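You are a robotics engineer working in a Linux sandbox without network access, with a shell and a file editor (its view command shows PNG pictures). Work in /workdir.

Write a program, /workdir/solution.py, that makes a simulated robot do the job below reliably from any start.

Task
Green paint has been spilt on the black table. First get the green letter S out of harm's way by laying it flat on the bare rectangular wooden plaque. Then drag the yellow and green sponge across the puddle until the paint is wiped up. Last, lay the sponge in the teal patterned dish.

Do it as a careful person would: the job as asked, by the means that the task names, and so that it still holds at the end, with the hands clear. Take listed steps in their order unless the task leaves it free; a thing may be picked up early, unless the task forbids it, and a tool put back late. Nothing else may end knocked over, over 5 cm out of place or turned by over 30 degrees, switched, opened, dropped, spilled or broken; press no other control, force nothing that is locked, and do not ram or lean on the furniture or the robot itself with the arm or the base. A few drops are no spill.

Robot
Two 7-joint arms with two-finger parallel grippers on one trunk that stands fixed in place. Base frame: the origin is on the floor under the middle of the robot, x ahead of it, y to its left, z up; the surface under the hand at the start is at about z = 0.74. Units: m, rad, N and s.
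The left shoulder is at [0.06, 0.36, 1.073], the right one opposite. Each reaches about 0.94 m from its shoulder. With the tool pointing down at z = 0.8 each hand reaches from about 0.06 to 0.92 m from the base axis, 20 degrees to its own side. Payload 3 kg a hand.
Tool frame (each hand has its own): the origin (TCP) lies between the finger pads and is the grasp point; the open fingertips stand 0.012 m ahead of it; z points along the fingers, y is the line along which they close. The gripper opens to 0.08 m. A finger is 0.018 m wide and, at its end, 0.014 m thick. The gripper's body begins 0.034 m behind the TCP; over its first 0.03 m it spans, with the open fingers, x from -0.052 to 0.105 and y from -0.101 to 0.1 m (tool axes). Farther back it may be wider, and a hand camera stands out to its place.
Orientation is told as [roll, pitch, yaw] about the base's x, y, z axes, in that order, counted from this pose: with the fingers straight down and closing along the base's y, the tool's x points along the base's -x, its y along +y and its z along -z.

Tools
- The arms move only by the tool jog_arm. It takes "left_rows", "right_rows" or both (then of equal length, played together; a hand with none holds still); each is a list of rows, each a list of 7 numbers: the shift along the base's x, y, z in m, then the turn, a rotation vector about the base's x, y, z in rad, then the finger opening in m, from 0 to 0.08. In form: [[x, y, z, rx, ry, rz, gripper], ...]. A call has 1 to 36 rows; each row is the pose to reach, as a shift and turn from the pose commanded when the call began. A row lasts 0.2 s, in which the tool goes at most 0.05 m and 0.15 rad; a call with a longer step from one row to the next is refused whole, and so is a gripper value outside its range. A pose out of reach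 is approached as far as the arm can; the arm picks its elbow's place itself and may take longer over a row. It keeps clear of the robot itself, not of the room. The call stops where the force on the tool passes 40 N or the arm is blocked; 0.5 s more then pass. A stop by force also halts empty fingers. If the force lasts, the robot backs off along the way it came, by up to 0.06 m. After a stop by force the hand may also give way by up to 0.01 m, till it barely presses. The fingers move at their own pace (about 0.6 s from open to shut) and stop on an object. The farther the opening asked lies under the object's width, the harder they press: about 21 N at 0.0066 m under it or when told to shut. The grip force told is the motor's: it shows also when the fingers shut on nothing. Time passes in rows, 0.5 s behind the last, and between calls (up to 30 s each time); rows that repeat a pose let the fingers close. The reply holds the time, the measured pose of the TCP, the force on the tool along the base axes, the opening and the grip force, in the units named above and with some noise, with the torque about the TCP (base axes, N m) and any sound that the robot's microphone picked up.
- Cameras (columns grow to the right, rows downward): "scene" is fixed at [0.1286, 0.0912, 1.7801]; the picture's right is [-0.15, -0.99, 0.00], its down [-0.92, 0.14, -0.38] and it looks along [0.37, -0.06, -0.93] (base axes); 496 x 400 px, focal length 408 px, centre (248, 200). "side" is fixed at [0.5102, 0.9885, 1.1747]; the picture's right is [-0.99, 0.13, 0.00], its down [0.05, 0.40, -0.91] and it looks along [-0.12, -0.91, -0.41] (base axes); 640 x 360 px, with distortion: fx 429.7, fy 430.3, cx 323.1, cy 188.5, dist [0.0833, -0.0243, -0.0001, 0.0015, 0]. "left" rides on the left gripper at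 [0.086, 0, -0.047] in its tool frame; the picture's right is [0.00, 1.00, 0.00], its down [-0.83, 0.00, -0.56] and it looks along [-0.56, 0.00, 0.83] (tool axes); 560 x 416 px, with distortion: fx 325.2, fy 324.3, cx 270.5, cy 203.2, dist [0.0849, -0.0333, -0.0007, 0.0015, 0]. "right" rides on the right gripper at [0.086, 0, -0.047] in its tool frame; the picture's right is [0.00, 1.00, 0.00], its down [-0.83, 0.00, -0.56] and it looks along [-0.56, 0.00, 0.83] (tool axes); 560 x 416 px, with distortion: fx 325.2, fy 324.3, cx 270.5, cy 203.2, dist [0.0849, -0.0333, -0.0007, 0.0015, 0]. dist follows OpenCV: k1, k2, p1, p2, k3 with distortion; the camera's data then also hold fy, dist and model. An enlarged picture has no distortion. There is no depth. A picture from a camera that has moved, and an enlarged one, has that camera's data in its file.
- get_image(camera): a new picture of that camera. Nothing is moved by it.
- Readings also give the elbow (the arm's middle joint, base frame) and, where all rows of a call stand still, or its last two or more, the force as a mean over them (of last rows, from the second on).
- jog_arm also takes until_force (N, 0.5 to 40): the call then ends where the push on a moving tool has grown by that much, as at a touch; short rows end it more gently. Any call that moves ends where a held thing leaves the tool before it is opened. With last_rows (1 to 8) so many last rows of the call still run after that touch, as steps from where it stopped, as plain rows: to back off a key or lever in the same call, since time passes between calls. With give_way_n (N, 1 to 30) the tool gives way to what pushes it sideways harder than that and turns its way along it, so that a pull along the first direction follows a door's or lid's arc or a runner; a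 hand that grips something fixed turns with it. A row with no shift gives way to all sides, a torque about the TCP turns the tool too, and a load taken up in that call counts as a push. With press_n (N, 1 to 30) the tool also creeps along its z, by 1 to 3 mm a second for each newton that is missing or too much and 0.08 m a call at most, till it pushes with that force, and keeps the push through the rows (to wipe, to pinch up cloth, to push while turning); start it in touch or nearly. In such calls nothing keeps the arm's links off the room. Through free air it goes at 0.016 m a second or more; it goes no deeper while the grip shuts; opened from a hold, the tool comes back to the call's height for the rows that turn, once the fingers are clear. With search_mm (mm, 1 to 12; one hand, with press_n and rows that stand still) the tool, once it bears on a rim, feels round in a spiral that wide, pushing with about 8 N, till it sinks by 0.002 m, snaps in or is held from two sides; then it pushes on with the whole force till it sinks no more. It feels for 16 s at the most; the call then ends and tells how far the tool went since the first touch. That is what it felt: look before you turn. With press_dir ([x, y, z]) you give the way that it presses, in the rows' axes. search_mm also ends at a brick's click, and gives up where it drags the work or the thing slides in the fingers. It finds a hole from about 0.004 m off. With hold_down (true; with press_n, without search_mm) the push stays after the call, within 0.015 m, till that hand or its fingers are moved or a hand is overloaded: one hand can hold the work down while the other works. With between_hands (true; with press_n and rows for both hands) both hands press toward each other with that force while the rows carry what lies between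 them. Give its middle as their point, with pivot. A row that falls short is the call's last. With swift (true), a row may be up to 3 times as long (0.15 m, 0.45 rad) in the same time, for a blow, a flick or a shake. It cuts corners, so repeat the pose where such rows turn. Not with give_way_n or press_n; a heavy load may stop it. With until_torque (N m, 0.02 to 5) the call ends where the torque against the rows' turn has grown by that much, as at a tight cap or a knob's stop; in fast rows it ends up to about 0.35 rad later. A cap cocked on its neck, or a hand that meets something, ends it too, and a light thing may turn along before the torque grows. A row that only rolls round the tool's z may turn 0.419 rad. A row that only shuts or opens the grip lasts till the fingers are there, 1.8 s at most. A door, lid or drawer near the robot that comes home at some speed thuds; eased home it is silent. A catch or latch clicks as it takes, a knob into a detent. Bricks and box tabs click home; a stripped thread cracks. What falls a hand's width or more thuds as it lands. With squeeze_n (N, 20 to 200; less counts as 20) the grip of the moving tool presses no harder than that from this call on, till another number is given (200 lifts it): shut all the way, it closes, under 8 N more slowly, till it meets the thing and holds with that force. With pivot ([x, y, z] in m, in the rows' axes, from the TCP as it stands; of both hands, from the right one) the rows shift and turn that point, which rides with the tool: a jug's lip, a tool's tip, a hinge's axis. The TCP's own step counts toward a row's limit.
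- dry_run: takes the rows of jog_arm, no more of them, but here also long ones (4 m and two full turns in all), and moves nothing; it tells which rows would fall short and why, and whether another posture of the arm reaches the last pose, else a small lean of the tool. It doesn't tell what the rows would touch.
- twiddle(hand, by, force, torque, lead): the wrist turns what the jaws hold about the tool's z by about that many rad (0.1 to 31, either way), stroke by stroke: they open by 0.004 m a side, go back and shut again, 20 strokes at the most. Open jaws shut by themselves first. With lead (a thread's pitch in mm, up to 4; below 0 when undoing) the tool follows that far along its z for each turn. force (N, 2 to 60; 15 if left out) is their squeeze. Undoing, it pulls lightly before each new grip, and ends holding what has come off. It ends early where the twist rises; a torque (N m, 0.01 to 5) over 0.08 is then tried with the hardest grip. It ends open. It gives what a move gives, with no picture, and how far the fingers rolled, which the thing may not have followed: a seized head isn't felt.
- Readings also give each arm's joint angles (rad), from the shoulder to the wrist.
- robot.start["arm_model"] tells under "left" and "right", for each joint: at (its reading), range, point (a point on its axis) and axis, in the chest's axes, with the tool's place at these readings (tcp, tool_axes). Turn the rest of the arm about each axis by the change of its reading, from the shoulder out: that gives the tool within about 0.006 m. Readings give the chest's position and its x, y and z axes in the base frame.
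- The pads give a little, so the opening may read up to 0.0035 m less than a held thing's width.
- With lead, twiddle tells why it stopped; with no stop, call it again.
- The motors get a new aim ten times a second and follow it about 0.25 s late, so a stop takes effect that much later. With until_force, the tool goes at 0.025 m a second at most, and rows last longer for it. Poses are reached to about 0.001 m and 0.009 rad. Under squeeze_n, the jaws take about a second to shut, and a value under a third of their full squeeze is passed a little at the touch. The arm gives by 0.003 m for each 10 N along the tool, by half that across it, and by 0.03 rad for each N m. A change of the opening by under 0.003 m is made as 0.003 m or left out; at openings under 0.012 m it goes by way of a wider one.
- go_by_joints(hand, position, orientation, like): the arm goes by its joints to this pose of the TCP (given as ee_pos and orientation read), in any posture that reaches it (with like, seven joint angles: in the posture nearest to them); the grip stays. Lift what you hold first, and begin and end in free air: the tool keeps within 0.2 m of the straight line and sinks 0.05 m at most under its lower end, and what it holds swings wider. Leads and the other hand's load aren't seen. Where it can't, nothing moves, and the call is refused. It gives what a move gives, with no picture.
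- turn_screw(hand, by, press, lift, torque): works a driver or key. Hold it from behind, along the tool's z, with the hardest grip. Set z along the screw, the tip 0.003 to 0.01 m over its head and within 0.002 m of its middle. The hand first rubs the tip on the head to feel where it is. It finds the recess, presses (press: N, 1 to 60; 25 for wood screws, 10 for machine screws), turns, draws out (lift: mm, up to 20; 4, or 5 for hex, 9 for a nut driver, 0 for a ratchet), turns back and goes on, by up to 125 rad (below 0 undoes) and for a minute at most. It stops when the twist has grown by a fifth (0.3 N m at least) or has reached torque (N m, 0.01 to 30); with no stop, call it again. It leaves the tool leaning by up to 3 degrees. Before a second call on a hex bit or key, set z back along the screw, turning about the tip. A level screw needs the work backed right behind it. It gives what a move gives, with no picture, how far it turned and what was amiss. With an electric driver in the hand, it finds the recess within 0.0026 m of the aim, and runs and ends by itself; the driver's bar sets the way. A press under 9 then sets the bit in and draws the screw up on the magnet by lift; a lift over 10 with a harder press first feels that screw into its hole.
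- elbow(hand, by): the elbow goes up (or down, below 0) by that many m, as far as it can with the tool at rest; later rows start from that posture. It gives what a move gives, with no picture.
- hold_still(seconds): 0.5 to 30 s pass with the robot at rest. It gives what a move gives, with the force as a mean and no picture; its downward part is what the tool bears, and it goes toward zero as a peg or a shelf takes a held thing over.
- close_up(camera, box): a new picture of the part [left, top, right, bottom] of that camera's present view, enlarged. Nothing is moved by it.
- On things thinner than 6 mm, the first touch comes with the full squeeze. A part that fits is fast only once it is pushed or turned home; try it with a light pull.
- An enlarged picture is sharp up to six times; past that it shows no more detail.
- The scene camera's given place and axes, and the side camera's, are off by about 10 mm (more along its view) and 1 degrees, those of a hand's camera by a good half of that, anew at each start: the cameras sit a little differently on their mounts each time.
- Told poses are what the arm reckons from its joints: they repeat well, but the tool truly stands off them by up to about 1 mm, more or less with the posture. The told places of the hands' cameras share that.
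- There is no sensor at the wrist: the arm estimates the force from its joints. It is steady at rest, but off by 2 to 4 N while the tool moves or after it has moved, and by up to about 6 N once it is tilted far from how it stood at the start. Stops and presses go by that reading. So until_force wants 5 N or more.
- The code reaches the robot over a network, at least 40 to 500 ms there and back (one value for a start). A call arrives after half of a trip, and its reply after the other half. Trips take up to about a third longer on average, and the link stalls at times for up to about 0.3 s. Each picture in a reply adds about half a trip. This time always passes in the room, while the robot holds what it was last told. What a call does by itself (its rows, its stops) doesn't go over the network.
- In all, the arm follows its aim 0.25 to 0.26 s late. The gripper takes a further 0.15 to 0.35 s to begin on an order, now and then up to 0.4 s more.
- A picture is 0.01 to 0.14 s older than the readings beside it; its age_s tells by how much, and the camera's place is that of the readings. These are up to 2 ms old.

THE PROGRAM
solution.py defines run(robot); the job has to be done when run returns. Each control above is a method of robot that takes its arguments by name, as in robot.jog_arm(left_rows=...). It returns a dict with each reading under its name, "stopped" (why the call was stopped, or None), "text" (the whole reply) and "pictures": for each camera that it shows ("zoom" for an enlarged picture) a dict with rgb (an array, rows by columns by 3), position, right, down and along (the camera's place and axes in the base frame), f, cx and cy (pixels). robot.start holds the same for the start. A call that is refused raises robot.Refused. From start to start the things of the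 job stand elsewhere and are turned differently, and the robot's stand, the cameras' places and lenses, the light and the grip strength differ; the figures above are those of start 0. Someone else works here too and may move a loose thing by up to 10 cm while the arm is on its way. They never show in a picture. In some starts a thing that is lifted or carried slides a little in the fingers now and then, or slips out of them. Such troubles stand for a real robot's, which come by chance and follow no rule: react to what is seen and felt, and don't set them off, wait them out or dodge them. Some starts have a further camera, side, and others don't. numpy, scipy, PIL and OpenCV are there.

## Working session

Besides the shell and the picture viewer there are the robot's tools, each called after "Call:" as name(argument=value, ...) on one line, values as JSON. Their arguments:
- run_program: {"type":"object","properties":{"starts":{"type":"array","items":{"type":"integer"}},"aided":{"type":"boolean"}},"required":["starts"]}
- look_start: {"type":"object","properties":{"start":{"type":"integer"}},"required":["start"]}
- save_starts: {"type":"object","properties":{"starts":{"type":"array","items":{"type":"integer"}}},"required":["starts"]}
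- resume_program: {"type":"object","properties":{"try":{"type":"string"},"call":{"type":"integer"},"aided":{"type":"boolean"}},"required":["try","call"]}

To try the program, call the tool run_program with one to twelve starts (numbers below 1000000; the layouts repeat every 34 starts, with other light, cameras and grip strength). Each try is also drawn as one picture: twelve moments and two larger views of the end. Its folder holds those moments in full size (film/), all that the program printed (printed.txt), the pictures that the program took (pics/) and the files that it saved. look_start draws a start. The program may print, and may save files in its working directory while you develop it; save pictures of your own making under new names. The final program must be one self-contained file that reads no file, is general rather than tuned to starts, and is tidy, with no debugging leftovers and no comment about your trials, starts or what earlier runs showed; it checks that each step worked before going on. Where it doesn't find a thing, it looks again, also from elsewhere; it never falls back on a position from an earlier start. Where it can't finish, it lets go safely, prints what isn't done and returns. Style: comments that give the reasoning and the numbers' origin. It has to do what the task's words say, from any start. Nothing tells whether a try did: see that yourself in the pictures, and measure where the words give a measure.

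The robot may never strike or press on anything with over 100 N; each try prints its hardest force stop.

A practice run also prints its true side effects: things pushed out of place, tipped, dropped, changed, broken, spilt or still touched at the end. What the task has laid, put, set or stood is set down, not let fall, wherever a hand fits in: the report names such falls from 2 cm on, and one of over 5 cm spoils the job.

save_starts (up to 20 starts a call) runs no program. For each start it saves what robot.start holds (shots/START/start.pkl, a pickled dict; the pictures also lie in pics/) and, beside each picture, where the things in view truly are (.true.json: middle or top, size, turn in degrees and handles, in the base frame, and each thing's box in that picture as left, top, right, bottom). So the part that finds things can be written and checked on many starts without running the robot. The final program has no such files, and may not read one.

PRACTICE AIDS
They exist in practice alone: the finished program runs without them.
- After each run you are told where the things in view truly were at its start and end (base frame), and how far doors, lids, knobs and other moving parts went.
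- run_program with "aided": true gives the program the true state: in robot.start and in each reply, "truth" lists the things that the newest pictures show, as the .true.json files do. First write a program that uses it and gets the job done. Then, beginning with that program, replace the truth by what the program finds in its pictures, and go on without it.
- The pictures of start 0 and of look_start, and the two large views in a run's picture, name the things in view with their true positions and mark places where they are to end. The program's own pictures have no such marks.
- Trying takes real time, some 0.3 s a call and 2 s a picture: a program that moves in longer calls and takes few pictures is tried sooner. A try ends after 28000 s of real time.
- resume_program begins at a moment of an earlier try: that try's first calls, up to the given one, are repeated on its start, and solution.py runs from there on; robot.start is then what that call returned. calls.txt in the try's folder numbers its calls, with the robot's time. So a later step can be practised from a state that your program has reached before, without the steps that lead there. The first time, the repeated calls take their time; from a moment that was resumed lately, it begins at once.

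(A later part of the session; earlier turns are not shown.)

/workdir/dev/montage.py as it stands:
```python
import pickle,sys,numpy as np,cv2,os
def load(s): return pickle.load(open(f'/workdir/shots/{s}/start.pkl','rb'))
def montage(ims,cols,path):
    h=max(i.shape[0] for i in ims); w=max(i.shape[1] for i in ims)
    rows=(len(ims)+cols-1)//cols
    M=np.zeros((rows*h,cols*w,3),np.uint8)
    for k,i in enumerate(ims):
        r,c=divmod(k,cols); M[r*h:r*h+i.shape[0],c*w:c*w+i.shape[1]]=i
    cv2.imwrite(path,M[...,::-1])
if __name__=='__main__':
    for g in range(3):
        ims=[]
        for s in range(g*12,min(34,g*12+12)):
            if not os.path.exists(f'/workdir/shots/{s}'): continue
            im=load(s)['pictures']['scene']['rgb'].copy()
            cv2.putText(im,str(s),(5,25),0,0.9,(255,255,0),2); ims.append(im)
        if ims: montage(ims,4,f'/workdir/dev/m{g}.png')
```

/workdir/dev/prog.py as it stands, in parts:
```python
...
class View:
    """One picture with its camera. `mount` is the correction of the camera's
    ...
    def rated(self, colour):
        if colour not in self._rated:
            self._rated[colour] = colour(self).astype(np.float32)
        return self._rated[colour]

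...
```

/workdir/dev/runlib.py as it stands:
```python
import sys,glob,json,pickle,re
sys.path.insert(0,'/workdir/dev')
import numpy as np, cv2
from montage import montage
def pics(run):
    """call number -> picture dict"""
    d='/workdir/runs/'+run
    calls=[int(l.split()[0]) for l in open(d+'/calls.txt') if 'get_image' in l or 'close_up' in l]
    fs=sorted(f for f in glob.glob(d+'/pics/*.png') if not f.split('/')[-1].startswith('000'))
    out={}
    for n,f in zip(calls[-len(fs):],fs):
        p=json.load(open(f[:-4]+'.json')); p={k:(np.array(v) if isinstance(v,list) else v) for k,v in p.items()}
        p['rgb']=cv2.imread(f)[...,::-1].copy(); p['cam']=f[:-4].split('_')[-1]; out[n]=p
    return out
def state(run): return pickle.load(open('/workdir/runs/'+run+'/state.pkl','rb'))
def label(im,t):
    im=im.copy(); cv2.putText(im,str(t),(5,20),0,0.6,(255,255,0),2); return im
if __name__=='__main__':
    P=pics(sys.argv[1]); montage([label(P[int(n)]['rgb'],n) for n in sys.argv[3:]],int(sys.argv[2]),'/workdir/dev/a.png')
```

```bash
cd /workdir/runs; sed -n '/pick . right sponge/,$p' 010_start0/dev_log.txt | cut -c1-190 | head -150
```

```text
   pick . right sponge -> None
   plan_stroke . arr(2616, 3) -> [P(0.4476 0.1474 0.7660 y45.0 t0.0), P(0.5901 0.0048 0.7660 y45.0 t0.0), arr(2616,)]
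86 t181.2 right 14  [0.4468, 0.1475, 0.7999] [0.002, -0.002, 0.791] F [-0.4, 0.3, 1.2] 0.0395 6.6 
87 t184.8 right 16 {'until_force': 6} [0.4481, 0.148, 0.7659] [0.004, -0.003, 0.793] F [-0.5, 0.0, 3.5] 0.0399 6.7 stopped in row 15 (right hand): the force on the tool changed by as much as
   feel right P(0.4476 0.1474 0.7540 y45.0 t0.0) -> 0.0119
   touch_down . right P(0.4476 0.1474 0.7660 y45.0 t0.0) -> None
88 t192.3 right 34 {'press_n': 6} [0.5893, 0.0061, 0.7618] [0.0, 0.003, 0.785] F [-2.1, 2.3, 6.7] 0.0399 7.1 
89 t198.3 right 27 {'press_n': 6} [0.4785, 0.1164, 0.76] [-0.009, -0.001, 0.782] F [3.2, -2.8, 7.3] 0.0403 7.8 
90 t199.7 right 3  [0.4761, 0.1174, 0.7969] [-0.005, 0.002, 0.782] F [0.7, 0.4, -1.1] 0.0395 5.9 
   plan_stroke . arr(535, 3) -> [P(0.4259 0.1061 0.7660 y90.0 t0.0), P(0.6079 0.1061 0.7660 y90.0 t0.0), arr(535,)]
91 t202.9 right 12  [0.4258, 0.1061, 0.8001] [0.0, 0.0, 1.573] F [1.6, -0.9, 1.4] 0.0395 6.3 
92 t206.7 right 16 {'until_force': 6} [0.4262, 0.1067, 0.7649] [0.0, 0.0, 1.571] F [-0.8, -0.4, 3.7] 0.0399 7.2 stopped in row 15 (right hand): the force on the tool changed by as much as wa
   feel right P(0.4259 0.1061 0.7540 y90.0 t0.0) -> 0.0109
   touch_down . right P(0.4259 0.1061 0.7660 y90.0 t0.0) -> None
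93 t213.5 right 31 {'press_n': 6} [0.6069, 0.1066, 0.7619] [0.0, -0.002, 1.573] F [-3.1, -0.2, 5.9] 0.0399 7.2 
94 t218.9 right 24 {'press_n': 6} [0.4685, 0.1049, 0.7618] [-0.005, -0.002, 1.571] F [3.1, 0.7, 5.5] 0.0399 7.3 
95 t220.2 right 3  [0.4659, 0.1046, 0.7965] [0.0, 0.0, 1.564] F [1.4, 0.1, 1.3] 0.0395 6.4 
   plan_stroke . arr(160, 3) -> [P(0.4850 -0.0195 0.7660 y165.0 t0.0), P(0.5166 0.0986 0.7660 y165.0 t0.0), arr(160,)]
96 t224.6 right 18  [0.4857, -0.0194, 0.8008] [-0.002, 0.0, 2.883] F [0.2, 1.8, 1.9] 0.0395 6.8 
97 t228.2 right 16 {'until_force': 6} [0.4868, -0.0188, 0.7652] [-0.002, 0.0, 2.883] F [-0.5, 0.5, 4.0] 0.0399 7.2 stopped in row 15 (right hand): the force on the tool changed by as much as
   feel right P(0.4850 -0.0195 0.7540 y165.0 t0.0) -> 0.0114
   touch_down . right P(0.4850 -0.0195 0.7660 y165.0 t0.0) -> None
98 t233.1 right 21 {'press_n': 6} [0.5161, 0.0975, 0.7623] [0.002, 0.002, 2.88] F [-3.0, -2.9, 5.6] 0.0399 7.6 
99 t236.5 right 14 {'press_n': 6} [0.4955, 0.0221, 0.7618] [-0.007, 0.002, 2.883] F [0.0, 4.1, 6.8] 0.0399 7.8 
100 t237.8 right 3  [0.4946, 0.0197, 0.7965] [0.0, -0.002, 2.882] F [0.9, -0.7, -1.6] 0.0395 6.6 
   plan_stroke . [[0.4699 0.0691 0.74  ]] -> [P(0.4299 0.0671 0.7660 y90.0 t0.0), P(0.5099 0.0671 0.7660 y90.0 t0.0), [1.]]
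101 t242.0 right 18  [0.4305, 0.0671, 0.8004] [0.0, -0.002, 1.573] F [1.1, -1.0, 0.9] 0.0395 6.3 
102 t245.6 right 16 {'until_force': 6} [0.4304, 0.0679, 0.7661] [0.0, -0.003, 1.565] F [0.1, 1.3, 2.8] 0.0399 6.9 stopped in row 15 (right hand): the force on the tool changed by as much as 
   feel right P(0.4299 0.0671 0.7540 y90.0 t0.0) -> 0.0121
   touch_down . right P(0.4299 0.0671 0.7660 y90.0 t0.0) -> None
103 t249.2 right 14 {'press_n': 6} [0.5084, 0.0669, 0.762] [0.005, 0.005, 1.574] F [-4.0, 1.0, 5.6] 0.0399 7.4 
104 t251.2 right 7 {'press_n': 6} [0.4734, 0.0665, 0.7619] [-0.009, 0.0, 1.567] F [4.2, 1.6, 5.7] 0.0399 7.4 
105 t252.5 right 3  [0.4707, 0.0667, 0.7975] [-0.004, 0.002, 1.569] F [1.4, -0.7, -0.8] 0.0395 6.8 
106 t255.5 right 12  [0.4892, -0.1687, 0.81] [-0.004, 0.002, 1.569] F [1.5, 1.1, 0.9] 0.0395 6.2 
107 t259.4 left 16  [0.4449, 0.0677, 1.0102] [0.0, -0.002, 0.15] F [-0.4, 0.6, -0.3] 0.0802 0.1 
108 picture left
      TRUTH sponge [0.49, -0.168, 0.797] None None
109 t262.6 left 12  [0.4598, 0.1267, 1.0099] [0.007, 0.0, -0.651] F [0.2, -0.7, 1.7] 0.0802 0.1 
110 picture left
111 t265.9 left 12  [0.5118, 0.1564, 1.0097] [0.004, 0.0, -1.454] F [-0.2, 1.8, 0.1] 0.0802 0.1 
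112 picture left
113 t270.7 left 20  [0.4497, 0.6005, 1.05] [0.005, -0.003, -0.007] F [0.6, 2.1, 1.0] 0.0802 0.1 
   paint_left . -> arr(279, 3)
114 t271.6 right 1  [0.4891, -0.1683, 0.8099] [-0.004, 0.002, 1.569] F [0.3, 0.7, 0.5] 0.0395 6.3 
   plan_stroke . arr(279, 3) -> [P(0.5905 -0.0760 0.7660 y-15.0 t0.0), P(0.6262 0.0570 0.7660 y-15.0 t0.0), arr(279,)]
115 t277.1 right 24  [0.5904, -0.0757, 0.8101] [-0.003, -0.005, -0.256] F [-0.3, -0.3, 0.6] 0.0395 6.3 
116 t281.3 right 19 {'until_force': 6} [0.5916, -0.0756, 0.7661] [-0.003, -0.005, -0.256] F [-0.1, -0.2, 2.8] 0.0399 6.4 stopped in row 18 (right hand): the force on the tool changed by as m
   feel right P(0.5905 -0.0760 0.7540 y-15.0 t0.0) -> 0.0122
   touch_down . right P(0.5905 -0.0760 0.7660 y-15.0 t0.0) -> None
117 t286.5 right 23 {'press_n': 6} [0.6262, 0.0558, 0.7628] [-0.003, 0.003, -0.269] F [-0.5, -2.5, 6.9] 0.0399 6.8 
118 t290.6 right 17 {'press_n': 6} [0.6006, -0.035, 0.762] [0.009, -0.005, -0.258] F [0.5, 4.1, 5.5] 0.0399 7.1 
119 t291.9 right 3  [0.5997, -0.0366, 0.7972] [0.004, -0.004, -0.256] F [1.3, 0.7, -1.0] 0.0395 6.7 
   plan_stroke . [[0.5754 0.0917 0.74  ]] -> [P(0.5354 0.0897 0.7660 y90.0 t0.0), P(0.6154 0.0897 0.7660 y90.0 t0.0), [1.]]
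120 t297.6 right 24  [0.5363, 0.0899, 0.8007] [-0.002, 0.003, 1.569] F [-1.0, 0.5, 0.4] 0.0395 6.2 
121 t301.1 right 16 {'until_force': 6} [0.5363, 0.0897, 0.7667] [-0.002, 0.003, 1.569] F [0.5, 0.9, 2.7] 0.0399 6.8 stopped in row 15 (right hand): the force on the tool changed by as much a
   feel right P(0.5354 0.0897 0.7540 y90.0 t0.0) -> 0.0127
   touch_down . right P(0.5354 0.0897 0.7660 y90.0 t0.0) -> None
122 t304.6 right 14 {'press_n': 6} [0.6146, 0.0908, 0.7623] [0.002, 0.002, 1.569] F [-3.7, -0.2, 5.2] 0.0399 6.9 
123 t306.6 right 7 {'press_n': 6} [0.5778, 0.0886, 0.7623] [-0.002, -0.003, 1.567] F [4.0, 0.1, 4.9] 0.0399 7.3 
124 t307.9 right 3  [0.5764, 0.0886, 0.7965] [0.004, -0.002, 1.567] F [0.8, 0.6, 0.0] 0.0395 6.1 
125 t311.1 right 13  [0.4883, -0.1683, 0.8098] [0.004, -0.002, 1.567] F [-1.0, 1.1, 0.7] 0.0395 6.4 
126 t315.0 left 16  [0.4443, 0.0677, 1.0094] [0.007, -0.005, 0.143] F [-0.9, 0.4, 0.9] 0.0802 0.0 
127 picture left
      TRUTH sponge [0.488, -0.168, 0.797] None None
128 t318.2 left 12  [0.4591, 0.1264, 1.0097] [0.005, -0.003, -0.656] F [-0.2, -1.4, 0.6] 0.0802 0.0 
129 picture left
130 t321.5 left 12  [0.512, 0.1565, 1.0101] [0.005, -0.005, -1.451] F [0.1, -0.4, 2.2] 0.0802 0.1 
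131 picture left
132 t326.4 left 20  [0.4496, 0.6002, 1.0493] [0.003, -0.004, -0.01] F [0.4, 1.1, 2.6] 0.0802 0.1 
   paint_left . -> []
133 t327.2 right 1  [0.4882, -0.1678, 0.8097] [0.004, -0.002, 1.569] F [0.4, 1.7, 0.6] 0.0395 6.0 
   roomiest . right list182 list182 -> P(0.4736 -0.2861 0.7710 y124.4 t0.0)
134 t330.0 right 10  [0.473, -0.2859, 0.8097] [-0.005, -0.002, 2.176] F [0.9, 1.7, 0.7] 0.0395 6.3 
135 t331.5 right 4 {'until_force': 6} [0.4732, -0.2863, 0.7988] [-0.004, -0.002, 2.176] F [-0.1, 0.5, 2.9] 0.0395 6.6 
   feel right P(0.4736 -0.2861 0.7990 y124.4 t0.0) -> 0.0005
136 picture right
      TRUTH sponge [0.473, -0.286, 0.785] None None
   still? dish Fit(P(0.4548 -0.2583 0.7400 y124.6 t0.0) s0.48 e0.16) shift 0.0335
137 t336.1 right 19  [0.4732, -0.2863, 0.8503] [-0.002, 0.0, -2.92] F [-1.1, 2.2, 0.0] 0.0395 6.3 
138 picture right
      TRUTH sponge [0.473, -0.287, 0.837] None None
139 t338.8 right 8  [0.473, -0.2867, 0.8499] [-0.002, -0.002, 2.881] F [0.7, 1.3, 1.1] 0.0395 6.4 
140 picture right
141 t341.2 right 8  [0.4728, -0.2866, 0.8494] [-0.002, -0.001, 2.408] F [-0.1, 2.0, 1.1] 0.0395 6.8 
142 picture right
      TRUTH sponge [0.473, -0.286, 0.836] None None
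143 t343.6 right 8  [0.4726, -0.2867, 0.8498] [-0.002, -0.004, 1.93] F [0.7, 0.5, 0.1] 0.0395 6.2 
144 picture right
      TRUTH sponge [0.473, -0.286, 0.837] None None
145 t346.1 right 8  [0.4727, -0.2863, 0.8498] [0.0, -0.004, 1.447] F [-1.0, 0.8, 1.7] 0.0395 6.5 
146 picture right
147 t348.5 right 8  [0.4727, -0.2859, 0.8494] [-0.004, 0.002, 0.965] F [0.0, -0.4, 1.0] 0.0395 7.0 
148 picture right
      TRUTH sponge [0.473, -0.286, 0.836] None None
149 t351.0 right 8  [0.4726, -0.2864, 0.8496] [-0.003, 0.0, 0.486] F [0.1, -0.6, -0.8] 0.0395 6.8 
150 picture right
      TRUTH sponge [0.473, -0.287, 0.837] None None
151 t353.4 right 8  [0.4728, -0.2864, 0.8497] [-0.005, 0.0, 0.01] F [2.8, -1.6, 0.2] 0.0395 6.2 
152 picture right
153 t355.9 right 8  [0.4729, -0.2862, 0.8493] [-0.005, -0.001, -0.468] F [1.2, 1.0, 0.6] 0.0395 7.4 
154 picture right
      TRUTH sponge [0.473, -0.287, 0.836] None None
155 t358.3 right 8  [0.4727, -0.2865, 0.8501] [-0.002, 0.002, -0.953] F [0.2, 1.0, 1.7] 0.0395 5.5 
156 picture right
      TRUTH sponge [0.473, -0.287, 0.837] None None
157 t360.7 right 8  [0.4726, -0.2865, 0.8497] [-0.002, 0.0, -1.431] F [-0.1, 0.2, 0.7] 0.0395 6.7 
158 picture right
      TRUTH sponge [0.472, -0.287, 0.836] None None
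   lay . right dish RAISED the dish has moved
   roomiest . right list182 list182 -> P(0.4736 -0.2858 0.7710 y124.7 t0.0)
159 t369.3 right 36  [0.4729, -0.2863, 0.8498] [0.0, -0.002, 1.499] F [0.2, 0.7, 1.0] 0.0395 6.1 
160 t371.9 right 10  [0.4724, -0.2852, 0.8094] [-0.002, 0.0, 2.178] F [1.3, 0.9, 0.9] 0.0395 5.9 
161 t373.4 right 4 {'until_force': 6} [0.4726, -0.2855, 0.7989] [0.0, -0.001, 2.178] F [1.4, 2.0, 1.1] 0.0395 7.1 
   feel right P(0.4736 -0.2858 0.7990 y124.7 t0.0) -> 0.0011
162 picture right
      TRUTH sponge [0.472, -0.285, 0.786] None None
   still? dish Fit(P(0.4737 -0.2850 0.7400 y124.4 t0.0) s1.00 e0.19) shift 0.0008
163 t376.7 right 14 {'until_force': 6} [0.473, -0.2858, 0.7708] [0.0, 0.0, 2.176] F [1.0, 0.1, 5.0] 0.0399 7.0 stopped in row 12 (right hand): the force on the tool changed by as much as was
   feel right P(0.4736 -0.2858 0.7590 y124.7 t0.0) -> 0.0118
   touch_down . right P(0.4736 -0.2858 0.7710 y124.7 t0.0) -> None
164 t378.3 right 3  [0.473, -0.2859, 0.7704] [0.0, -0.001, 2.176] F [0.4, 0.1, 3.8] 0.0574 3.0 
165 t379.4 right 2  [0.473, -0.2859, 0.7778] [0.0, -0.001, 2.178] F [0.4, 0.6, 1.0] 0.057 2.3 
166 t380.8 right 3  [0.4729, -0.2859, 0.7779] [0.0, 0.0, 2.178] F [0.3, 1.0, 1.2] 0.0802 0.0 
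167 t382.0 right 3  [0.4724, -0.2858, 0.8185] [-0.002, 0.0, 2.178] F [1.4, 0.1, 1.1] 0.0802 0.0 
   release right -> None
   lay . right dish -> None
168 t383.1 right 2  [0.4723, -0.2861, 0.839] [0.0, -0.001, 2.176] F [0.5, 1.3, 1.0] 0.0802 0.1 
169 t384.3 right 3  [0.4723, -0.2859, 0.839] [0.0, 0.0, 2.178] F [0.5, 1.3, 0.9] 0.0802 0.0 
170 t391.2 right 31  [0.3466, -0.2834, 1.0995] [-0.003, 0.0, -0.021] F [0.4, -0.2, 1.3] 0.0802 0.0 
171 picture right
      TRUTH sponge [0.472, -0.286, 0.761] None None
172 t395.9 right 19  [0.4545, -0.3837, 1.0492] [0.002, -0.001, 1.381] F [1.4, 0.9, 0.5] 0.0802 0.1 
173 picture right
   measure . right dish [ 0.4736 -0.2858  0.74  ] -> Fit(P(0.4734 -0.2861 0.7400 y124.4 t0.0) s0.93 e1.85)
174 t400.8 right 19  [0.4121, -0.2846, 0.9788] [-0.005, 0.002, -0.019] F [0.1, 1.4, -0.2] 0.0802 0.1 
175 picture right
176 t405.5 right 19  [0.4603, -0.3344, 0.9301] [-0.005, 0.002, 1.344] F [-1.2, 0.4, 1.2] 0.0802 0.0 
177 picture right
   measure . right sponge [ 0.473  -0.2858  0.7448] -> Fit(P(0.4703 -0.3311 0.7982 y126.6 t10.8) s0.44 e0.89)
178 t410.3 right 12  [0.3822, -0.0447, 0.9793] [-0.002, -0.003, 0.55] F [0.0, -0.9, 1.0] 0.0802 0.0 
179 picture right
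180 t415.3 right 20  [0.5556, 0.1782, 0.9294] [0.002, -0.002, 2.073] F [0.1, 0.1, 0.3] 0.0802 0.0 
181 picture right
   measure . right sponge [ 0.4349 -0.0134  0.74  ] -> Fit(P(0.4894 0.4627 0.7311 y37.0 t39.6) s0.64 e0.54)
   roomiest . right [P(0.4764 0.4730 0.7511 y37.0 t39.6), P(0.4764 0.4730 0.7511 y-143.0 t39.6)] [0.0012, 0.0019] RAISED the right hand does not reach there
   pick . right sponge RAISED the right hand does not reach there
182 t422.8 right 27  [0.3459, -0.2833, 1.0991] [0.001, -0.005, -0.023] F [1.4, 0.3, -0.1] 0.0802 0.3 
183 picture right
184 t427.6 right 19  [0.4542, -0.3837, 1.0487] [0.0, -0.003, 1.384] F [0.6, 0.5, 1.6] 0.0802 0.1 
185 picture right
```

```bash
cd /workdir/dev; python runlib.py 010_start0 3 108 110 112 127 129 131 136 175 177
```

```text
(no output)
```

View /workdir/dev/a.png

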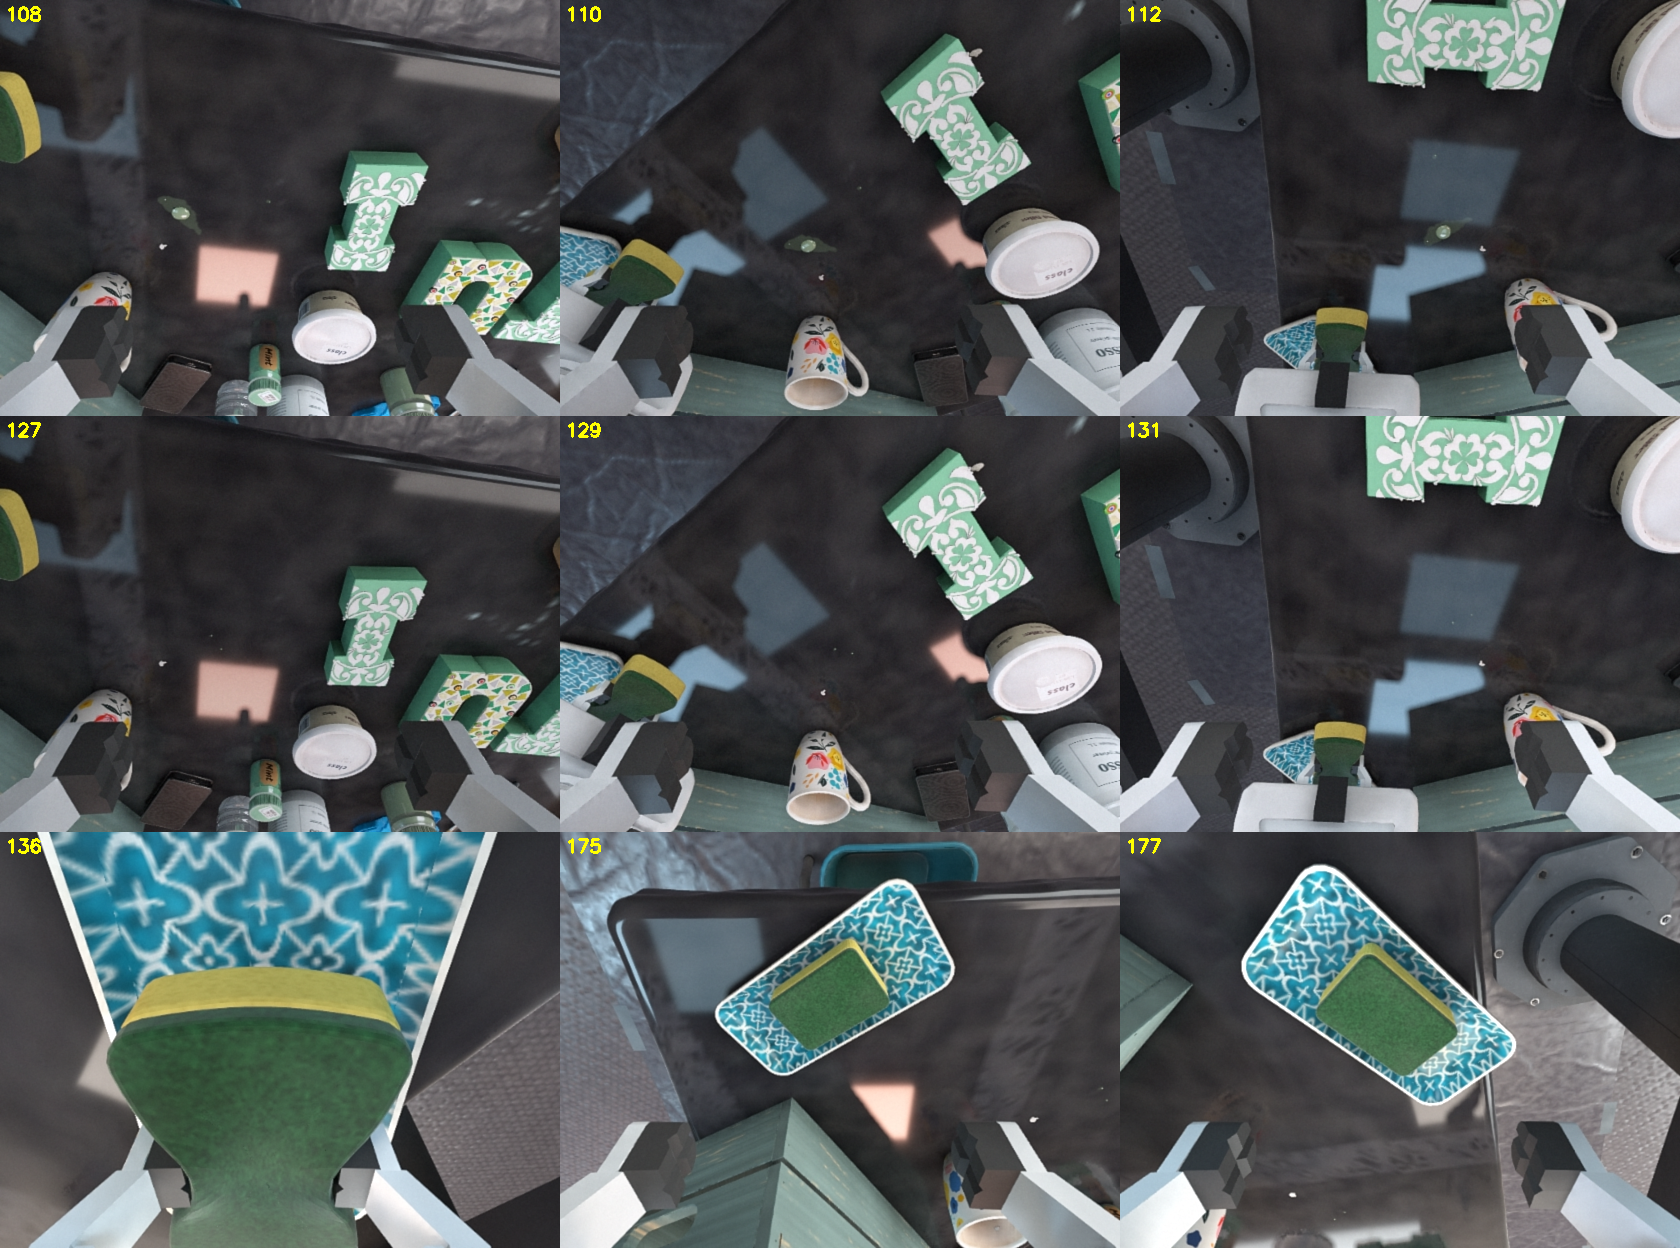

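```bash
cd /workdir/dev; grep -n "measure . right sponge\|still? dish\|still? plaque" ../runs/010_start4/dev_log.txt | head -5; cat > t_x.py <<'E'
from runlib import *
from prog import *
ims=[]
g3=lambda a: np.repeat((np.clip(a,0,1)*255).astype(np.uint8)[...,None],3,2)
P=pics('010_start0'); st=state('010_start0')
for n in (175,177):
    v=View(P[n],st['right'])
    ims+=[v.picture['rgb'],g3(v.rated(sponge_colours)),g3(v.rated(whole_sponge))]
montage(ims,3,'/workdir/dev/a.png')
E
python t_x.py
```

```text
38:   still? plaque Fit(P(0.4666 0.4181 0.7400 y71.8 t0.0) s0.81 e0.28) shift 0.0029
91:   measure . right sponge [ 0.522  -0.1623  0.74  ] -> Fit(P(0.5124 -0.1645 0.7400 y140.2 t0.0) s1.00 e1.99)
172:   still? dish Fit(P(0.4734 -0.4260 0.7400 y107.0 t0.0) s1.00 e0.19) shift 0.0047
195:   measure . right sponge [ 0.4725 -0.4212  0.7438] -> Fit(P(0.4809 -0.4184 0.7450 y107.3 t0.0) s0.40 e0.81)
200:   measure . right sponge [ 0.522  -0.1623  0.74  ] -> Fit(P(0.5189 0.1705 0.7158 y15.3 t9.8) s0.50 e0.44)
```

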